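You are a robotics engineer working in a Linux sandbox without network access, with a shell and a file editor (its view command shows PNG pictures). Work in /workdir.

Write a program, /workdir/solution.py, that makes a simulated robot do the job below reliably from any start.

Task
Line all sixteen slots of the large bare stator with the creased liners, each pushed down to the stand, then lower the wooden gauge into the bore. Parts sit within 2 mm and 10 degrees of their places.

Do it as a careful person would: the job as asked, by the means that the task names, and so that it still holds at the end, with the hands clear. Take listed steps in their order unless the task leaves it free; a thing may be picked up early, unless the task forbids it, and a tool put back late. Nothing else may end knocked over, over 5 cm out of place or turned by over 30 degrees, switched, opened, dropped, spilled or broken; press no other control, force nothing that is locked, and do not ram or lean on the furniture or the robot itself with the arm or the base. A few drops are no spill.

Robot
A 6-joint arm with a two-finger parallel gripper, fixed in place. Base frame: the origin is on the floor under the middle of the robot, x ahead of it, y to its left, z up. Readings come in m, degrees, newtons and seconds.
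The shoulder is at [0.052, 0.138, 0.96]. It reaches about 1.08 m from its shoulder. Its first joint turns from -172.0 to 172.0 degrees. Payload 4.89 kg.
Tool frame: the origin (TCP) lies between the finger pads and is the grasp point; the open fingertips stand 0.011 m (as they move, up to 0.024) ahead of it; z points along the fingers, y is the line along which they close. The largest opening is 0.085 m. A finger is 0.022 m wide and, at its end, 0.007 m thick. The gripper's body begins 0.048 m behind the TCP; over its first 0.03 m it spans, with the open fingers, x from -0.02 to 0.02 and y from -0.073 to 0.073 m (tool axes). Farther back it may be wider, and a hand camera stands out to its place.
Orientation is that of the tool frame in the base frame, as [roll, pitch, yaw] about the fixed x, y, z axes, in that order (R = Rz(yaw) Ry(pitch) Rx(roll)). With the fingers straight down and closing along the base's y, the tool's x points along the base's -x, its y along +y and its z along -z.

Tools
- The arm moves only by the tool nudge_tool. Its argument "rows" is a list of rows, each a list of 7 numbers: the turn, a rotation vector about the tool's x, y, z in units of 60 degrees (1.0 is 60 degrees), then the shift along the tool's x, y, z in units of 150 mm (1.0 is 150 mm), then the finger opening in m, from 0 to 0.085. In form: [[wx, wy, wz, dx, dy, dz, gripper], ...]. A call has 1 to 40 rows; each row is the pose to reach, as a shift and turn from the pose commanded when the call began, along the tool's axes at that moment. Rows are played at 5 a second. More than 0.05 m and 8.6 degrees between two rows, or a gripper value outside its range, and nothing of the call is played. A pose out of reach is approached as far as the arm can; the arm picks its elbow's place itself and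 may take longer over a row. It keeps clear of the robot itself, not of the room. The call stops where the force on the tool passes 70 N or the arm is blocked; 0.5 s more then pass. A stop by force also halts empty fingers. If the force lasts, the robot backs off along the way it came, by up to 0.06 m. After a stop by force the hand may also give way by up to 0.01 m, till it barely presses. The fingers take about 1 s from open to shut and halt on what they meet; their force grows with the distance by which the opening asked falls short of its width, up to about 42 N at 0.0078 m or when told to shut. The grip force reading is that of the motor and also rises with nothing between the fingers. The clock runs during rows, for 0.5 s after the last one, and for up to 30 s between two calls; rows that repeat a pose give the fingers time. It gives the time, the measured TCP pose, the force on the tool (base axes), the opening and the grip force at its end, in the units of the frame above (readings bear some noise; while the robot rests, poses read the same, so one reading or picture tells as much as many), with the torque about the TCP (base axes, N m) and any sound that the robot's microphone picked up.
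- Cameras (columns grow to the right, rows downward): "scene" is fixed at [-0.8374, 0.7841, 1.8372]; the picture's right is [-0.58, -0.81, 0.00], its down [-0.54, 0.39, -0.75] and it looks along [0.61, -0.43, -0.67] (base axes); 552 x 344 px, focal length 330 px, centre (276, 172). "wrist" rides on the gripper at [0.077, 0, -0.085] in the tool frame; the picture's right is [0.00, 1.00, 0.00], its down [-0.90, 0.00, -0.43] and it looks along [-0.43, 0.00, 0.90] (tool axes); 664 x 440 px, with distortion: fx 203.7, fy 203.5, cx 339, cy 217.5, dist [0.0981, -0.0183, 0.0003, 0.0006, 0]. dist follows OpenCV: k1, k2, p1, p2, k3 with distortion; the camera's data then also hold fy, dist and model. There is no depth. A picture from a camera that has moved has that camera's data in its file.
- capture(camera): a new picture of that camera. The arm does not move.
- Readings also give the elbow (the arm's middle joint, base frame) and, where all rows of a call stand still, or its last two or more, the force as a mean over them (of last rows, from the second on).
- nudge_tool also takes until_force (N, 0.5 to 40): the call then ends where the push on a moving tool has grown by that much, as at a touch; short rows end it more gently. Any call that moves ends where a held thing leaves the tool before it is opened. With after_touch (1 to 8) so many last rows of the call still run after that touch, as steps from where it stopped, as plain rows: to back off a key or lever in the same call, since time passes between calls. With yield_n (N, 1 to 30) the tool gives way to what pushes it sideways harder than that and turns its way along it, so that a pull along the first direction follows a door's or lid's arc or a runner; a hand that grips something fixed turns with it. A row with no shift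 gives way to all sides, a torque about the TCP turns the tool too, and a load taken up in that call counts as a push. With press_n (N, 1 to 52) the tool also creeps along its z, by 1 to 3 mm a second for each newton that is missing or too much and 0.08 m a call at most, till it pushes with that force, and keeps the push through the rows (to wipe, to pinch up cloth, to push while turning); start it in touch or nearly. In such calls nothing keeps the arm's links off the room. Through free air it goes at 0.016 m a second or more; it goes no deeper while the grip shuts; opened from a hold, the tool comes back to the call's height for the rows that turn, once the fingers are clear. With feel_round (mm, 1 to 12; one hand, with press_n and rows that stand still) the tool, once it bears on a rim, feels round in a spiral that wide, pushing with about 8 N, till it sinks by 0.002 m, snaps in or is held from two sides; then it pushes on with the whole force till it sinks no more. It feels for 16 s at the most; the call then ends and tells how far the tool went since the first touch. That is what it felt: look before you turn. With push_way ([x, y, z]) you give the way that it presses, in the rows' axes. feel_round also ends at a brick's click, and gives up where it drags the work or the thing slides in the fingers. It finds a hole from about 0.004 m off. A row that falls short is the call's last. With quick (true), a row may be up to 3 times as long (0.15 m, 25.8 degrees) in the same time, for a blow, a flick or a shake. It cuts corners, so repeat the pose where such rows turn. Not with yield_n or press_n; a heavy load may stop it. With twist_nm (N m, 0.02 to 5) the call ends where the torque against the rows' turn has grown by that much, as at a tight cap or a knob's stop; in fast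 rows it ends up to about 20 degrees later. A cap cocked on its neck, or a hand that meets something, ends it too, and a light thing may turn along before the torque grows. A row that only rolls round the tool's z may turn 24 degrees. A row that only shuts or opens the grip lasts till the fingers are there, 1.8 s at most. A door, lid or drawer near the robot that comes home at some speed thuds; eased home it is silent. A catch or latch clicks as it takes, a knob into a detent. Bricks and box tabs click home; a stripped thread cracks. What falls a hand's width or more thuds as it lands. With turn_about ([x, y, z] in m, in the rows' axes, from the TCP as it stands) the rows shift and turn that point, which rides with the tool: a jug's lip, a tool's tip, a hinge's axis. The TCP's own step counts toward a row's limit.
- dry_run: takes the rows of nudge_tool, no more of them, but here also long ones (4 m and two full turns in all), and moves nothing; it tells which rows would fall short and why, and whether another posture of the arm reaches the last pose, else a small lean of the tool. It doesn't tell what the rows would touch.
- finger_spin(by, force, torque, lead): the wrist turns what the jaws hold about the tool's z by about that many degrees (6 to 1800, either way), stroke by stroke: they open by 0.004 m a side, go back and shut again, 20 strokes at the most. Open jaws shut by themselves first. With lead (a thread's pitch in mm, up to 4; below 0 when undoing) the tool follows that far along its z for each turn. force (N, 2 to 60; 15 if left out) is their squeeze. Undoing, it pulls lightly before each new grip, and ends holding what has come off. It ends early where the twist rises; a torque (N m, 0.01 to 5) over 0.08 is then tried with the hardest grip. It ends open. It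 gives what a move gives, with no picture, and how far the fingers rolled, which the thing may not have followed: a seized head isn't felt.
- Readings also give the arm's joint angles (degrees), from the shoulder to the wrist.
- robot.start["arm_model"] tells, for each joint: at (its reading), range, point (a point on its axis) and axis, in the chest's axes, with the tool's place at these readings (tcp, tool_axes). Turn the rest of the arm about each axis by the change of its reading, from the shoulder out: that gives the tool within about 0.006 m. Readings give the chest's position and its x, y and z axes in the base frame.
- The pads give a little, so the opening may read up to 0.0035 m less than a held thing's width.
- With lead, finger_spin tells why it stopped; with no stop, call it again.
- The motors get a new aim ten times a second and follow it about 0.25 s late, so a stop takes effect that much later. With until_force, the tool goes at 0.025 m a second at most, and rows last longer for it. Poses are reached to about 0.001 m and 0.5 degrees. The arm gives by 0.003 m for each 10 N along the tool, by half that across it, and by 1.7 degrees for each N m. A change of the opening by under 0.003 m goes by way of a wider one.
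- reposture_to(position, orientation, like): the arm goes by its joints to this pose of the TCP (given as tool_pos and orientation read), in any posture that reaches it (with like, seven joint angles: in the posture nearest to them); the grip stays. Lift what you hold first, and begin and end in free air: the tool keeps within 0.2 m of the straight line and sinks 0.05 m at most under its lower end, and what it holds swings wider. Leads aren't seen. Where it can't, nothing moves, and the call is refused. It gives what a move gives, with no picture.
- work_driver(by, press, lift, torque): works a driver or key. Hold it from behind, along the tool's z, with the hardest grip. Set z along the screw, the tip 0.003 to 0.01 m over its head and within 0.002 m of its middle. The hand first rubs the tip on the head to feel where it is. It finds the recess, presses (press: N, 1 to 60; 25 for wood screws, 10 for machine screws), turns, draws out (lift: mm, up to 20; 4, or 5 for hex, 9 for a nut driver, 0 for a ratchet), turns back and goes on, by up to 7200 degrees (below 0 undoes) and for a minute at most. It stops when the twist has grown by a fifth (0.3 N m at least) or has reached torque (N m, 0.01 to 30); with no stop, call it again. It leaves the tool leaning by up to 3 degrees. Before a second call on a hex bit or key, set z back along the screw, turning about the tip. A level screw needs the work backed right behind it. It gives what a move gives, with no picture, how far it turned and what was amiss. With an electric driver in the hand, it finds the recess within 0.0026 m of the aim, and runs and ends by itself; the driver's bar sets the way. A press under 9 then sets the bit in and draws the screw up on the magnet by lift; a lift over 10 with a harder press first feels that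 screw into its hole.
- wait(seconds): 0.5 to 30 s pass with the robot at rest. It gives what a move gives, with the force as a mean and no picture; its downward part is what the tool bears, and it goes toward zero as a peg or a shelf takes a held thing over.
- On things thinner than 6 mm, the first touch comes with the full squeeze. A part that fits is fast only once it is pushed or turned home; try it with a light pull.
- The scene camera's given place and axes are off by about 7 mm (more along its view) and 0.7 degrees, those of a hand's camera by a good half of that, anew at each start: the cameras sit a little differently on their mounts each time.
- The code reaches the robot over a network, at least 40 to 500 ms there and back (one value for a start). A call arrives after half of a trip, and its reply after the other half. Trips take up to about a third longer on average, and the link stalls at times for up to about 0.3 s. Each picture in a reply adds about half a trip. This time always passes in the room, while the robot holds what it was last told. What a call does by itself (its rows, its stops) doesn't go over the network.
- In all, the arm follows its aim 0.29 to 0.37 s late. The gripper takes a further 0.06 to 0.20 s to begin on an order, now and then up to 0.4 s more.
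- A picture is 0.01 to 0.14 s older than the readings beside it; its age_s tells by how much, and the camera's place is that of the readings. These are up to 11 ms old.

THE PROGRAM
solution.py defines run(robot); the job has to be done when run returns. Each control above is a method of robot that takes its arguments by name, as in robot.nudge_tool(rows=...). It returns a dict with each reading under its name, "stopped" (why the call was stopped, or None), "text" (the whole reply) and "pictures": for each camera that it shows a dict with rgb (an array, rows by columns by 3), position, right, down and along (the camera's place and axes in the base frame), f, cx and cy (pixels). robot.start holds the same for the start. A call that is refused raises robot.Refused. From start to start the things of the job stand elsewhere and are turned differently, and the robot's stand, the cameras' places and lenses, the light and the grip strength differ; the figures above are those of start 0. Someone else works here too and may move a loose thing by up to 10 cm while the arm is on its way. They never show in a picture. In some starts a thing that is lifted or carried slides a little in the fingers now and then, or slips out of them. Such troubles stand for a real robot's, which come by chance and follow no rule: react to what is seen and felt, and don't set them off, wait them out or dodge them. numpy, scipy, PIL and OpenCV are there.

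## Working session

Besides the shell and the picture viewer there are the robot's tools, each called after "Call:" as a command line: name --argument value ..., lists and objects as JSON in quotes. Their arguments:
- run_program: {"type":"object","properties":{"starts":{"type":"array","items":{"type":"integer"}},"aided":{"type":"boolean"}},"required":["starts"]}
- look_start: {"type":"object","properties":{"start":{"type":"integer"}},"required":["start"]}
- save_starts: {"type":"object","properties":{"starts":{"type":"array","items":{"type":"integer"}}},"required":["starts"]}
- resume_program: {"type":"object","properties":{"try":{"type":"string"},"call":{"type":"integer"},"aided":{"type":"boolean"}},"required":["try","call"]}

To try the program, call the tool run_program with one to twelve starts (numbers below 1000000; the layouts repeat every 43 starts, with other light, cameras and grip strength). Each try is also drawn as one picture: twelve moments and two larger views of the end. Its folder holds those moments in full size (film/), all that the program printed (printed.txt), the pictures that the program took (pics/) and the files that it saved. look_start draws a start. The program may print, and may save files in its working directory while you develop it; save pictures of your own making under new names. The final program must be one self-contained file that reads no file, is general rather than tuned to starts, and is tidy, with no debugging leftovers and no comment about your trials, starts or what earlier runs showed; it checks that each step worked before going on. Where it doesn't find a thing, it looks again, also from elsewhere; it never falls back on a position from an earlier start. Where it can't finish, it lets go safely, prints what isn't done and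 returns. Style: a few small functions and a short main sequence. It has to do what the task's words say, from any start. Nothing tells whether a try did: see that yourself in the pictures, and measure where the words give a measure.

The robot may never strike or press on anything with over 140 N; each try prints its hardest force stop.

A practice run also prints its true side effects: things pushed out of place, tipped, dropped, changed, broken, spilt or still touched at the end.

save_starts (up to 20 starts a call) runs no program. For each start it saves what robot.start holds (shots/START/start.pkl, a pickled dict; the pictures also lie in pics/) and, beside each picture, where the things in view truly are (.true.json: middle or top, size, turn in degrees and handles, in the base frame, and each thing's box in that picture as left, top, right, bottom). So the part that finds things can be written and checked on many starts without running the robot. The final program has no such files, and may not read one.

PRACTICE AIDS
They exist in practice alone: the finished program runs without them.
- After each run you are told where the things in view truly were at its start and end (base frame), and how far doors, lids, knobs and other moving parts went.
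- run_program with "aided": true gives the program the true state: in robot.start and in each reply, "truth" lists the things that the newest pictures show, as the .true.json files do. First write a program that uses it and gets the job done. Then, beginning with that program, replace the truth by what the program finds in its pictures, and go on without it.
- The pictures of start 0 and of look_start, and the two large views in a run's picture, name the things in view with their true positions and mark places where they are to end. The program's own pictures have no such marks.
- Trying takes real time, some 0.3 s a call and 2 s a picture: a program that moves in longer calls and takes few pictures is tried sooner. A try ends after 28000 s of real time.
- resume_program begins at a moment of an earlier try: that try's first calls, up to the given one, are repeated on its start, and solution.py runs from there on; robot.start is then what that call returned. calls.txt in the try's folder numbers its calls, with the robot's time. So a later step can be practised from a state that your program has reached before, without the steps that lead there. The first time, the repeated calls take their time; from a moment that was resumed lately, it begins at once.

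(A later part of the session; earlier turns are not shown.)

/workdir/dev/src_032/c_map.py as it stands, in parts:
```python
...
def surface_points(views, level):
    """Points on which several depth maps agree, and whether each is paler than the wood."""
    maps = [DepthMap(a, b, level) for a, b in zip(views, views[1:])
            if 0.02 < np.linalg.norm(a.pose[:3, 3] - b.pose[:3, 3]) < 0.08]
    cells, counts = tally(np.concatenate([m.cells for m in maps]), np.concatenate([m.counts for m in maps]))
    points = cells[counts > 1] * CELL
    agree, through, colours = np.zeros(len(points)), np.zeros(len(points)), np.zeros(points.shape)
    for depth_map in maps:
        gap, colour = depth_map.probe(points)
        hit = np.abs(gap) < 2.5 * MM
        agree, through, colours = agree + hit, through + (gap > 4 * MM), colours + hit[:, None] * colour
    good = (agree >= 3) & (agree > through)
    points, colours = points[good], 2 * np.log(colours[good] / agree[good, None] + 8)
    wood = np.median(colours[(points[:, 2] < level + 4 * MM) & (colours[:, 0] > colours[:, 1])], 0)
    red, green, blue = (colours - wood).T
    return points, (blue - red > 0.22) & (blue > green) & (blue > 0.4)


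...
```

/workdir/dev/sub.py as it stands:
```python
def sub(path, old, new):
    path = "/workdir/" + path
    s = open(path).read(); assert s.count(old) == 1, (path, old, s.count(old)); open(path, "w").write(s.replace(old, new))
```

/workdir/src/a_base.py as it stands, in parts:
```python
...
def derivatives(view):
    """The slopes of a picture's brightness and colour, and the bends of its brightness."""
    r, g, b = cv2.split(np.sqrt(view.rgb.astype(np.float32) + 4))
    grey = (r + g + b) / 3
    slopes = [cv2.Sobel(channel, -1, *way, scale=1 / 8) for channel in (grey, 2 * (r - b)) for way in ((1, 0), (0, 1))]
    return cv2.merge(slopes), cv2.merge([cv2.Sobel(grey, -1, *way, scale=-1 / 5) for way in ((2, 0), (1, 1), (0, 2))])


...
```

```bash
cd /workdir; cat src/g_act.py src/h_gauge.py src/i_main.py
```

```text
# ---------------------------------------------------------------- handling liners

MISSES = 1.4 * MM * np.array([(0, 0), (0, 0), (1, 0), (-1, 0), (0, 1), (0, -1)])


def look_closer(arm, bench, pick):
    """The liner's pose from two close pictures."""
    views, tool = [], pick.liner @ inv(pick.grip)
    for pose in (bench.viewpoint(pick.liner[:3, 3], 0.085, roll_of(tool)), raised(tool, 0.06)):
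        travel(arm, bench, pose, OPEN)
        views.append(arm.look())
    standing = abs(pick.liner[2, 2]) > 0.9999
    liner, score = fit(LINER, views, pick.liner, [1.2, 1.2, 1.5], [0, 0, 5] if standing else [3, 3, 5])
    log("closer", score, inv(pick.liner) @ liner)
    if score < 0.47:
        raise Lost("a liner is no longer where it was")
    if standing:
        views += nearest_views(bench.views + bench.latest_views, liner[:3, 3], 8)
        liner = raised(fit(RIM, views, liner, [1.2, 1.2, 2], [0, 0, 5], prior=0.001)[0], -RIM_GLARE)
        log("  rim", liner)
        if abs(liner[2, 3] - HALF_LENGTH - bench.level) < 4 * MM:
            liner[2, 3] = bench.level + HALF_LENGTH
    return liner


def pinched(grips):
    """The same grips with the liner midway between the pads."""
    return shift(y=-np.where(np.abs(grips[..., 1, 2]) > 0.7, grips[..., 1, 3], across_pads(grips)[0])) @ grips


def pick_up(arm, bench, pick):
    """Grip a liner and lift it; gives its pose in the tool's frame."""
    liner = look_closer(arm, bench, pick)
    tool = liner @ inv(pick.grip)
    arm.move(opening=pick.opening, rest=2)
    if arm.move(raised(tool, 0.03), step=5 * MM, until_force=5):
        arm.centre(tool)
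    # A liner that lies is only held well if the fingertips reach down to what it lies on.
    if not (arm.descend(tool[2, 3] + 5 * MM, 3 * MM, 3)
            and arm.descend(tool[2, 3] - (0 if is_upright(liner) else 4 * MM), 1.5 * MM, 3)):
        log("  touch", (arm.pose[2, 3] - tool[2, 3]) * 1000)
        if arm.pose[2, 3] - tool[2, 3] > 3 * MM:
            raise Lost("the fingers came down on something")
        arm.move(raised(arm.aim, 0.5 * MM + drawn_back(pick.opening) - drawn_back(pick.width)))
    grip = pinched(inv(arm.pose) @ liner)
    arm.move(opening=0.0, rest=2)
    log("pick", (inv(tool) @ arm.pose)[:3, 3] * 1000, "width", arm.width * 1000, pick.width * 1000, arm.reply["gripper_force"], grip)
    if abs(arm.width - pick.width) > 7 * MM or not arm.move(raised(arm.aim, 0.022), step=0.011):
        raise Lost("a grip on a liner failed")
    return grip


def in_hand(arm, grip):
    """See whether the held liner has slid, and where to. One picture does not tell how deep it lies."""
    if arm.width < 6 * MM:
        raise Lost("a liner slipped out of the fingers")
    view, tool, pads = arm.look(), arm.pose, shift(z=0.015)

    def slid(steps):
        turned = pinched(grip @ turn("z", steps[..., 5]))
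        return pads @ offset(steps * [1, 1, 0, 1, 1, 0]) @ inv(pads) @ turned

    def score(steps):
        grips = slid(steps)
        doubts = np.c_[steps[:, [1, 3, 4, 5]] / [0.5 * MM, DEG, 2 * DEG, 3 * DEG],
                       (across_pads(grips)[1] - arm.width) / (0.4 * MM)]
        return LINER.match([view], tool @ grips, held=True) - 0.003 * np.minimum(doubts ** 2, 25).sum(1)

    starts = grid(np.arange(-14, 15) * MM, [0], [0], [0], [-0.1, 0, 0.1], np.arange(-4, 5) / 6)
    step, _ = best_of(search(score, [MM, 0.4 * MM, 0, 0.7 * DEG, 2 * DEG, 4 * DEG], start, 0.001, 150, 10)
                      for start in starts[np.argsort(-score(starts))[:4]])
    KEEP["seen"] = step.copy()
    # The grip as planned is better known than a picture shows it, so only clear changes count.
    if abs(step[4]) < 4 * DEG:
        step[[0, 4]] = step[0] + step[4] * apply(inv(pads) @ grip, -HALF_LENGTH * UP[None])[0, 2], 0
    step *= np.abs(step) > [1.5 * MM, 1, 1, 1, 0, 8 * DEG]
    log("in hand", _, "moved", abs(step[0]) * 1000 + abs(step[4:]).sum() / DEG, KEEP["seen"][:3] * 1000, KEEP["seen"][3:] / DEG, "w", arm.width * 1000, slid(step))
    return slid(step)


def carry(arm, bench, grip, liner):
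    """Bring the held liner to a pose; gives its pose in the tool's frame on arrival."""
    travel(arm, bench, liner @ inv(grip), load=apply(grip, LINER_BODY[::25]))
    return in_hand(arm, grip) if arm.width < 0.03 else grip


def feel_in(arm, tool, grip, depth):
    """Lower what is held past a pose at the mouth of a hole; tells how far it sank.

    The tool gives way sideways, and where the thing wedges, it turns the way that the hole twists it.
    """
    if arm.move(raised(tool, 0.004), step=4 * MM, until_force=3):
        arm.centre(tool)
        log("  hover", (arm.pose - tool)[:3, 3] * 1000)
        arm.descend(tool[2, 3] - 3 * MM, 1.2 * MM, 4, yield_n=1)
    for _ in range(5):
        if arm.pose[2, 3] > tool[2, 3] - MM or arm.descend(tool[2, 3] - depth, 2.5 * MM, 9, yield_n=1):
            break
        if arm.pose[2, 3] < tool[2, 3] - depth + 7 * MM:
            break
        axis = frame((arm.aim @ grip)[:3, 3])
        twist = arm.reply["wrist_torque"] + np.cross((arm.aim - axis)[:3, 3], arm.reply["contact_force"])
        log("  wedged", (tool - arm.pose)[2, 3] * 1000, twist[2])
        arm.move(axis @ turn("z", np.copysign(3.5 * DEG, twist[2])) @ inv(axis) @ arm.aim)
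    return tool[2, 3] - arm.pose[2, 3]


def insert(arm, bench, grip, slot):
    """Lower the held liner into a slot; tells whether it went in, and its pose in the tool's frame."""
    mouth = raised(slot, STACK_HEIGHT)
    grip = carry(arm, bench, grip, raised(mouth, 0.021))
    for miss in MISSES:
        tool = mouth @ inv(grip) @ shift(*miss)
        depth = min(0.022, apply(tool, FINGERS)[:, 2].min() - bench.stator[2, 3] - 0.012)
        if not in_reach(tool) or depth < 0.01:
            break
        sunk = feel_in(arm, tool, grip, depth)
        log("  insert", miss * 1000, (inv(mouth) @ arm.pose @ grip @ [0, 0, -HALF_LENGTH, 1] + [0, 0, HALF_LENGTH, 0])[:3] * 1000, depth * 1000, arm.reply["contact_force"])
        if sunk > 8 * MM:
            return True, grip
        arm.move(raised(arm.aim, 0.022 + max(sunk, 0)), step=0.01)
        # The height at which it met the stator's face tells how deep it lies in the fingers.
        grip = in_hand(arm, inv(tool) @ raised(tool @ grip, sunk if sunk < 3 * MM else 0))
    return False, grip


def push_home(arm, bench, index):
    """Press a liner down with shut fingers till its top is felt at the seated height."""
    rise = np.nan_to_num(bench.rises[index], nan=0.02)
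    bench.felt.discard(index)
    tool = rolled(bench.slots[index, :3, 3] + (HALF_LENGTH + TIP) * UP, -UP, roll_of(arm.aim))
    if np.linalg.norm((arm.aim - tool)[:2, 3]) > 0.03:
        travel(arm, bench, raised(tool, rise + 0.012), 0.0)
    arm.move(raised(tool, rise + 0.008), 0.0, rest=3)
    for force in (6, 20):
        touched = not arm.descend(tool[2, 3] - 0.004 - force * 0.3 * MM, 2.5 * MM, force)
        bench.rises[index] = max(0, arm.pose[2, 3] - tool[2, 3])
        log("  push", touched, (arm.pose[2, 3] - tool[2, 3]) * 1000)
        if bench.rises[index] < 2 * MM:
            break
    arm.move(raised(arm.aim, 0.025))
    if not touched:
        raise Lost("a liner was not felt in its slot")
    if bench.rises[index] < 2 * MM:
        bench.felt.add(index)


def put_down(arm, bench, grip, width, attitudes):
    """Put the held liner on a free spot; gives its pose there."""
    spot = choose_spot(bench, grip, width, attitudes, drop=6 * MM)
    if spot is None:
        raise Lost("there is no free spot for a liner")
    tool = spot @ inv(carry(arm, bench, grip, raised(spot, 0.03)))
    if arm.move(raised(tool, 0.008), step=5 * MM, until_force=3):
        arm.move(raised(tool, -0.012), step=1.5 * MM, until_force=2)
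    log("  put", (arm.pose[2, 3] - tool[2, 3]) * 1000, spot, "tool", tool, roll_of(tool) / DEG)
    arm.move(opening=width + 0.014, rest=3)
    arm.move(raised(arm.aim, 0.04), step=0.01)
    views = []
    for ahead in (0, 0.06):
        travel(arm, bench, bench.viewpoint(spot[:3, 3], 0.085, 0, ahead), OPEN)
        views.append(arm.look())
    bench.latest_views = views
    liner, score = fit_liner(views, spot, [3, 3, 2], 0 if is_upright(spot) else 4)
    log("  stood", score, inv(spot) @ liner)
    if score < 0.57:
        raise Lost("a liner did not stay as it was put")
    return liner


def rake(arm, bench, liner):
    """Draw a liner that lies along the bore's wall to the middle with one fingertip; tells whether it lay so."""
    across = unit(np.cross(liner[:3, 2], UP))
    aside = (liner - bench.stator)[:3, 3] @ across
    if not bench.in_bore(liner) or abs(liner[2, 2]) > 0.3 or abs(aside) < 0.012:
        return False
    middle = frame(bench.stator[:3, 3] + (0.011 - STACK_HEIGHT) * UP, np.c_[np.cross(across, -UP), across, -UP])
    if abs(roll_of(middle)) > np.pi / 2:
        middle, aside = middle @ turn("z", np.pi), -aside
    side = np.sign(aside)
    tool = (middle @ shift(y=side * min(abs(aside) + 0.012, 0.0325)) @ turn("x", -side * 14 * DEG)
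            @ shift(0, -side * 0.013, -TIP))
    travel(arm, bench, raised(tool, 0.06), 0.026)
    arm.centre(tool)
    arm.descend(tool[2, 3] - 6 * MM, 2 * MM, 4)
    short = (arm.pose - tool)[2, 3]
    log("sweep rake", aside * 1000, short * 1000)
    if short < 8 * MM:
        arm.move(raised(middle, max(short - 4 * MM, -8 * MM)) @ shift(z=-TIP), step=2 * MM, until_force=20)
    arm.move(raised(arm.aim, 0.06), step=0.01)
    return True


def push_clear(arm, bench, liners, least):
    """Push the liner that gains most by it into the open; tells whether one gained enough."""
    if any(rake(arm, bench, liner) for liner in liners):
        return True
    gain, tool, way = max((plan_push(bench, liner) for liner in liners), key=lambda push: push[0], default=(0, 0, 0))
    if gain <= least:
        return False
    travel(arm, bench, raised(tool, 0.06), 0.0)
    arm.centre(tool)
    touched = not arm.descend(tool[2, 3], 2 * MM, 2.5)
    log("sweep", tool, way * 1000, gain * 1000, touched, (arm.pose - tool)[2, 3] * 1000)
    if arm.pose[2, 3] < tool[2, 3] + 7 * MM:
        arm.move(frame(way + touched * 0.5 * MM * UP) @ arm.aim, step=4 * MM, until_force=6)
        log("  swept", (arm.pose - tool)[:3, 3] * 1000)
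    arm.move(raised(arm.aim, 0.06), step=0.01)
    return True


def handle(arm, bench, pick, attitudes, liner):
    """Take a liner to a slot and push it home, or else put it down to be gripped afresh."""
    log("job", pick.liner, "cost", pick.cost, "kind", None if attitudes is None else len(attitudes), "tool", pick.liner @ inv(pick.grip))
    grip = pick_up(arm, bench, pick)
    bench.liners = [other for other in bench.liners if other is not liner]
    index, inside = choose_slot(bench, pick), False
    if attitudes is None:
        inside, grip = insert(arm, bench, grip, bench.slots[index])
    if inside:
        bench.rises[index], bench.set_down = (arm.pose @ grip)[2, 3] - bench.slots[index, 2, 3], []
        arm.move(opening=pick.width + 0.01, rest=2)
        arm.move(raised(arm.aim, 0.025))
        push_home(arm, bench, index)
        log("LINED", index, (~bench.empty).sum())
    else:
        bench.set_down.append(put_down(arm, bench, grip, pick.width, STANDING if attitudes is None else attitudes))
        bench.liners.append(bench.set_down[-1])


def views_around(arm, bench, point, height):
    """Four close pictures of a point."""
    views = []
    for roll in (-150, -50, 50, 150):
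        travel(arm, bench, bench.viewpoint(point, height, roll * DEG, ahead=0.02), OPEN)
        views.append(arm.look())
    return views


def check_slots(arm, bench):
    """See that all sixteen liners are in, and feel for those that are unclear or seem to stand high."""
    bench.rises = slot_rises(views_around(arm, bench, bench.stator[:3, 3], 0.07), bench.stator)
    log("CHECK", bench.rises * 1000)
    for index in range(16):
        if index not in bench.felt or not bench.rises[index] < 2 * MM:
            push_home(arm, bench, index)
    if len(bench.felt) < 16:
        raise Lost("not all liners are down on the stand")


def line_slots(arm, bench):
    """Put the loose liners into the empty slots and push each one home."""
    while bench.empty.any():
        job = next_job(bench)
        awkward = bench.liners if job is None else [job[2]] if job[0].cost > RNG.uniform(10, 14) else []
        if push_clear(arm, bench, awkward, 4 * MM if job else 0):
            raise Lost("a liner had to be pushed into the open")
        if job is None or len(bench.set_down) > 4:
            raise Lost(f"{bench.empty.sum()} of the slots could not be lined")
        handle(arm, bench, *job)
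    check_slots(arm, bench)


# ---------------------------------------------------------------- gauge

GAUGE_HEIGHT = 0.0745  # the gauge's frame lies on top of its handle
GAUGE = Outline(chain(arc(0.0435, 0, 2 * np.pi, 48), -0.032) + 2 * chain(arc(0.0135, 0, 2 * np.pi, 24), -0.0022), 0.01)
GAUGE_FOOT = np.c_[arc(0.044, 0, 2 * np.pi, 24), np.full(25, -GAUGE_HEIGHT)]


def fit_gauge(views, guess):
    """The gauge near a guess, taken to stand upright unless it clearly leans, and its score."""
    gauge, score = fit(GAUGE, views, guess, [3, 3, 3], [4, 4, 0])
    if gauge[2, 2] > np.cos(4 * DEG):
        return fit(GAUGE, views, frame(gauge[:3, 3]), [1.5] * 3, [0] * 3)
    return gauge, score


def look_at_gauge(arm, bench, guess):
    """The gauge's pose from close pictures."""
    gauge, score = fit_gauge(views_around(arm, bench, guess[:3, 3], 0.06), guess)
    log("gauge closer", gauge, score)
    if score < 0.46:
        raise Lost("the gauge is not where it should be")
    return gauge


def find_gauge(bench, seat):
    """The gauge shows as a plateau on something wider, unless it has been dropped into the bore."""
    plateaus = bench.relief.blobs(bench.relief.opened(0.036) - bench.relief.opened(0.11) > 0.02)
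    across, tilts = np.arange(-27, 28, 3) * MM, np.array([-9, 0, 9]) * DEG
    steps, fits = offset(grid(across, across, [-6 * MM, 0, 6 * MM], tilts, tilts, [0])), []
    places = [top + 0.031 * UP for top, area in plateaus if area > 0.03 ** 2]
    for place in places + [seat[:3, 3] + z * UP for z in (0.003, 0.021, 0.039)]:
        views = nearest_views(bench.views, place)
        if len(views) == 6:
            guesses = frame(place) @ steps
            fits.append(fit_gauge(views, guesses[GAUGE.match(views, guesses).argmax()]))
    gauge, score = best_of(fits)
    log("gauge", gauge, score)
    if score < 0.42:
        raise Lost("the gauge was not found")
    return gauge


def grip_gauge(arm, bench, gauge):
    """Take the gauge by its handle, leaning out to it where it is far; gives its pose in the tool's frame."""
    upright = rolled(gauge[:3, 3], -gauge[:3, 2], 0.0)
    ways = upright @ shift(z=TIP) @ turn("y", np.arange(0, -25, -8) * DEG) @ shift(z=-TIP)
    tool = ways[in_reach(raised(ways, 0.09)).argmax()]
    travel(arm, bench, raised(tool, 0.035), 0.045)
    arrived = arm.move(tool, step=4 * MM, rest=2, until_force=4)
    grip = inv(arm.pose) @ upright @ DOWN
    arm.move(opening=0.0 if arrived else None, rest=3)
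    log("gauge grip", arm.width, grip)
    if not 0.02 < arm.width < 0.031:
        raise Lost("the grip on the gauge failed")
    return shift(y=-grip[1, 3]) @ grip


def gauge_in_hand(arm, grip):
    """See whether the held gauge has slid, and where to."""
    view, tool = arm.look(), arm.pose
    step, _ = search(lambda steps: GAUGE.match([view], tool @ offset(steps) @ grip, held=True),
                     [3 * MM, 0, 3 * MM, 0, 5 * DEG, 0])
    log("gauge in hand", _, step[:3] * 1000, step[4] / DEG)
    if arm.width < 0.02:
        raise Lost("the gauge slipped out of the fingers")
    return offset(step) @ grip if np.linalg.norm(step[:3]) > 2.5 * MM or abs(step[4]) > 2 * DEG else grip


def lower_gauge(arm, bench, grip, seat):
    """Lower the held gauge into the bore, feeling round where it catches; tells whether it went down."""
    for _ in range(3):
        travel(arm, bench, raised(seat, 0.06) @ inv(grip), load=apply(grip, GAUGE_FOOT))
        grip = gauge_in_hand(arm, grip)
        tool = seat @ inv(grip)
        arm.move(raised(tool, 0.055), step=5 * MM)
        arm.centre(tool)
        arm.descend(tool[2, 3] - 5 * MM, 2 * MM, 3)
        for _ in range(2):
            log("  gauge insert", (arm.pose - tool)[:3, 3] * 1000)
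            if arm.pose[2, 3] > tool[2, 3] + 2 * MM:
                arm.move(rest=4, press_n=8, feel_round=4)
        if arm.pose[2, 3] < tool[2, 3] + 8 * MM:
            return True
        arm.move(raised(arm.aim, tool[2, 3] + 0.06 - arm.aim[2, 3]), step=5 * MM, yield_n=2)
    return False


def set_gauge(arm, bench):
    """Put the gauge into the bore, down to the stand, and see that it is there."""
    seat = rolled(bench.stator[:3, 3] + (GAUGE_HEIGHT - STACK_HEIGHT) * UP, -UP, 0.0) @ DOWN
    gauge = find_gauge(bench, seat)
    bench.known[abs(flat(bench.relief.places()) - flat(gauge[:3, 3])) < 0.044] = gauge[2, 3]
    for _ in range(3):
        gauge = look_at_gauge(arm, bench, gauge)
        if np.linalg.norm((gauge - seat)[:2, 3]) < 5 * MM and gauge[2, 3] < seat[2, 3] + 2 * MM:
            return
        grip = grip_gauge(arm, bench, gauge)
        if not lower_gauge(arm, bench, grip, seat):
            spot = frame(bench.free_spots()[0] + (GAUGE_HEIGHT + 0.02) * UP, seat[:3, :3])
            travel(arm, bench, spot @ inv(grip), load=apply(grip, GAUGE_FOOT))
            break
        arm.move(opening=0.045, rest=3)
        arm.move(raised(arm.aim, 0.05))
        gauge = seat
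    raise Lost("the gauge is not down in the bore")


# ---------------------------------------------------------------- the job

def let_go(arm):
    """Set down whatever is held, open the fingers and lift the hand clear."""
    if arm.opening == 0 and arm.width > 5 * MM:
        with suppress(Lost):
            arm.descend(arm.aim[2, 3] - 0.15, 3 * MM, 3)
    arm.move(opening=min(OPEN, max(arm.opening, arm.width + 0.01)), rest=2)
    arm.move(pulled_in(raised(arm.aim, max(0, 0.92 - arm.aim[2, 3]))), step=0.02)


def persevere(step, arm, bench):
    """Do a step, surveying the bench anew after each trouble for as long as the job gets on."""
    setbacks, fewest = 0, 16
    while True:
        try:
            log("SURVEY", len(bench.liners), (~bench.empty).sum())
            step(arm, bench)
            return bench
        except (Lost, arm.robot.Refused) as trouble:
            log("LOST", trouble)
            setbacks = 1 if bench.empty.sum() < fewest else setbacks + 1
            fewest = min(fewest, bench.empty.sum())
            if setbacks > PATIENCE:
                raise Unfinished(trouble) from None
            print(f"Looking again: {trouble}.")
            let_go(arm)
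            bench = Bench(survey(arm, bench.stator), bench.stator, bench.felt)


def run(robot):
    arm, undone = Arm(robot), "the slots are not all lined and the gauge is not in the bore"
    TAG[0] = "cal"
    try:
        stator = find_stator(arm)
        KEEP.update(stator=stator, mount=arm.mount); log("stator", stator)
        bench = persevere(line_slots, arm, Bench(survey(arm, stator), stator))
        undone = "the slots are lined, but the gauge is not in the bore"
        persevere(set_gauge, arm, bench)
        print("All sixteen slots are lined and the gauge is in the bore.")
    except (Unfinished, Lost, robot.Refused) as trouble:
        print(f"Not done: {undone} ({trouble}).")
    with suppress(Lost, robot.Refused):
        let_go(arm)
```

```bash
cd /workdir/dev; cat mem2.py; cat sub.py; ls -la /tmp/one.pkl; nproc
```

```text
import sys
from util import *
def rss():
print('numpy+cv2',rss()); S=source(); print('source',rss())
if not os.path.exists('/tmp/one.pkl'):
    D=load(S,'033_start211'); idx=[i for i,l in enumerate(D['log']) if l['tag']=='survey'][:45]
    with open('/tmp/one.pkl','wb') as f:
        pickle.dump((D['stator'],D['mount']),f)
        for i in idx: pickle.dump(D['log'][i]['picture'],f)
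    sys.exit()
f=open('/tmp/one.pkl','rb'); st,mount=pickle.load(f); V=[]
for i in range(45):
    p=pickle.load(f); p['rgb']=cv2.imdecode(p.pop('png'),1); V.append(S.View(p,mount))
print('views',rss())
def wrap(name):
    fn=getattr(S,name)
    def w(*a,**k):
        reset(); t=time.time(); r=fn(*a,**k); print(name,rss(),'%.1fs'%(time.time()-t)); return r
    setattr(S,name,w)
for n in ('slot_rises','surface_points','find_liners','next_job','plan_push','find_gauge','find_ring'): wrap(n)
t0=S.tally
def tl(*a):
    if len(a)>1: print(' before tally',rss(),len(a[0])); reset()
    r=t0(*a)
    if len(a)>1: print(' after tally',rss(),len(r[0]),(r[1]>1).sum()); reset()
    return r
S.tally=tl
S.find_ring(V[0],st[:3,3],1.0,0.003)
b=S.Bench(V,st); print('bench',rss(),len(b.liners)); S.next_job(b)
l=[x for x in b.liners if not S.is_upright(x)][0]; reset(); S.plan(b,l); print('plan',rss()); S.plan_push(b,l)
S.find_gauge(b,S.frame(st[:3,3]+0.0335*S.UP))
def sub(path, old, new):
    path = "/workdir/" + path
    s = open(path).read(); assert s.count(old) == 1, (path, old, s.count(old)); open(path, "w").write(s.replace(old, new))
-rw-r--r-- 1 agent agent 18073430 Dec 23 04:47 /tmp/one.pkl
2
```

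```bash
cd /workdir/dev; python3 - <<'E'
from sub import sub
sub("src/c_map.py", '''    """Points on which several depth maps agree, and whether each is paler than the wood."""
''', '''    """Points on which several depth maps agree, and whether each is paler than the wood."""
    derivatives.cache_clear()  # stereo needs the memory
''')
E
timeout 400 python3 mem2.py
```

```text
numpy+cv2 rss 43 peak 43
source rss 118 peak 118
views rss 159 peak 159
find_ring rss 174 peak 215 0.1s
slot_rises rss 277 peak 277 0.6s
 before tally rss 324 peak 382 1955005
 after tally rss 317 peak 413 798448 664818
surface_points rss 296 peak 402 13.7s
find_liners rss 332 peak 332 36.7s
bench rss 339 peak 339 16
next_job rss 339 peak 339 0.1s
plan rss 364 peak 481
plan_push rss 362 peak 403 3.0s
find_gauge rss 447 peak 447 7.3s
```

```bash
cd /workdir; ls runs | tail -20; grep -h "in hand" runs/033_start186/log.txt | head -12 | cut -c1-260; cat dev/stat.py
```

```text
031_start121
031_start94
031_start97
031_start98
032_start104
032_start121
032_start131
032_start155
033_start178
033_start181
033_start185
033_start186
033_start188
033_start189
033_start197
033_start201
033_start203
033_start208
033_start209
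033_start211
c130 p59 in hand 0.563 moved 4.191 [-0.09 -0.24  0.  ] [ 0.54  4.19 -2.38] w 19.400 <[ 4.1  0.2 33.2] z[-0.28  0.   -0.96] x[ 0.25  0.96 -0.07]>
c135 p60 in hand 0.557 moved 1.899 [ 0.08 -0.01  0.  ] [ 0.09 -2.71  0.3 ] w 19.400 <[ 2.1  0.2 32.9] z[-0.28  0.   -0.96] x[ 0.25  0.96 -0.07]>
c142 p61 in hand 0.565 moved 6.294 [ 2.14 -0.11  0.  ] [ 0.4   4.15 -0.06] w 19.400 <[ 5.7  0.2 33. ] z[-0.35  0.   -0.94] x[ 0.25  0.96 -0.09]>
c146 p62 in hand 0.566 moved 2.367 [-0.02 -0.25  0.  ] [ 0.55  3.3  -0.06] w 19.400 <[ 8.   0.2 33. ] z[-0.35  0.   -0.94] x[ 0.25  0.96 -0.09]>
c163 p63 in hand 0.610 moved 0.000 [-1.23 -0.5   0.  ] [-0.17  0.53  1.31] w 19.400 <[ 7.6  0.2 31.7] z[-0.35  0.   -0.94] x[ 0.25  0.96 -0.09]>
c167 p64 in hand 0.597 moved 2.151 [-1.94 -0.47  0.  ] [ 0.39 -0.3   1.86] w 19.400 <[ 5.6  0.2 32.1] z[-0.35  0.   -0.94] x[ 0.25  0.96 -0.09]>
c172 p65 in hand 0.617 moved 0.000 [-0.03 -0.43  0.  ] [ 0.18 -1.24  2.11] w 19.400 <[ 5.7  0.2 32.5] z[-0.35  0.   -0.94] x[ 0.25  0.96 -0.09]>
c174 p66 in hand 0.509 moved 5.387 [-1.1  -0.27  0.  ] [ 0.21 -5.39  0.95] w 19.400 <[ 4.1  0.2 33. ] z[-0.26  0.   -0.97] x[ 0.25  0.96 -0.07]>
c198 p71 in hand 0.720 moved 0.000 [-0.7  0.4  0. ] [ 0.2   1.29 -1.66] w 19.500 <[ 2.5 -0.2 33.4] z[-0.2  -0.   -0.98] x[ 0.25 -0.97 -0.05]>
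c224 p74 in hand 0.578 moved 0.000 [-0.72 -0.11  0.  ] [-0.32  1.49  1.15] w 20.000 <[ 2.8 -0.  33.2] z[-0.21 -0.   -0.98] x[ 0. -1. -0.]>
c248 p77 in hand 0.562 moved 0.000 [-0.17 -0.16  0.  ] [-0.42  0.97  2.08] w 19.400 <[-0.1 -0.2 34.9] z[ 0.  0. -1.] x[ 0.26 -0.97 -0.  ]>
c272 p80 in hand 0.686 moved 0.000 [-0.58  0.3   0.  ] [-0.1   1.52 -1.66] w 19.800 <[-0.3 -0.2 34.6] z[-0. -0. -1.] x[-0.26 -0.97  0.  ]>
import sys,re,glob,numpy as np
for run in sys.argv[1:]:
  for d in sorted(glob.glob('/workdir/runs/%s*'%run)):
    try: L=open(d+'/log.txt').read().split('\n')
    except Exception: continue
    seq=''
    for l in L:
        w=l.split()
        if len(w)<3: continue
        k=w[2]
        if k=='SURVEY': seq+=' [S%s+%s]'%(w[3],w[4])
        elif k=='job':
            kind=re.search(r'kind (\S+)',l).group(1); seq+=' '+{'None':'','24':'^','48':'_'}[kind]
            if abs(float(re.search(r'z\[([^\]]*)\]',l).group(1).split()[2]))<0.99: seq+='L'
        elif k=='in':
            m=float(w[6]) if w[5]=='moved' else 0; seq+='s%d'%round(m) if m>2.5 else 's' if m>1.5 else ''
        elif k=='insert': seq+='i'
        elif k=='wedged': seq+='w'
        elif k=='put': seq+='p'
        elif k=='touch': seq+='t'
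        elif k=='push' and float(w[4])>2: seq+='P'
        elif k=='LOST': seq+='<%s %s: %s>'%(w[0],w[1],' '.join(w[3:])[:32])
        elif k=='CHECK':
            v=np.array(re.sub(r'[\[\]]',' ',l.split('CHECK')[1]).split(),float); seq+=' [C%.1f..%.1f]'%(v.min(),v.max())
        elif k=='gauge' and w[3]=='insert': seq+=' G'
        elif k=='sweep': seq+=' SWEEP'+('t' if 'True' in l else '')
        elif k=='DROPPED': seq+='D'
        elif k=='blocked': seq+='B'
        elif k=='reply:' : seq+='!'
        elif k=='cpu': seq+=' (%s %s cpu %d)'%(w[0],w[1],float(w[3]))
    print(d.split('/')[-1],seq)
```

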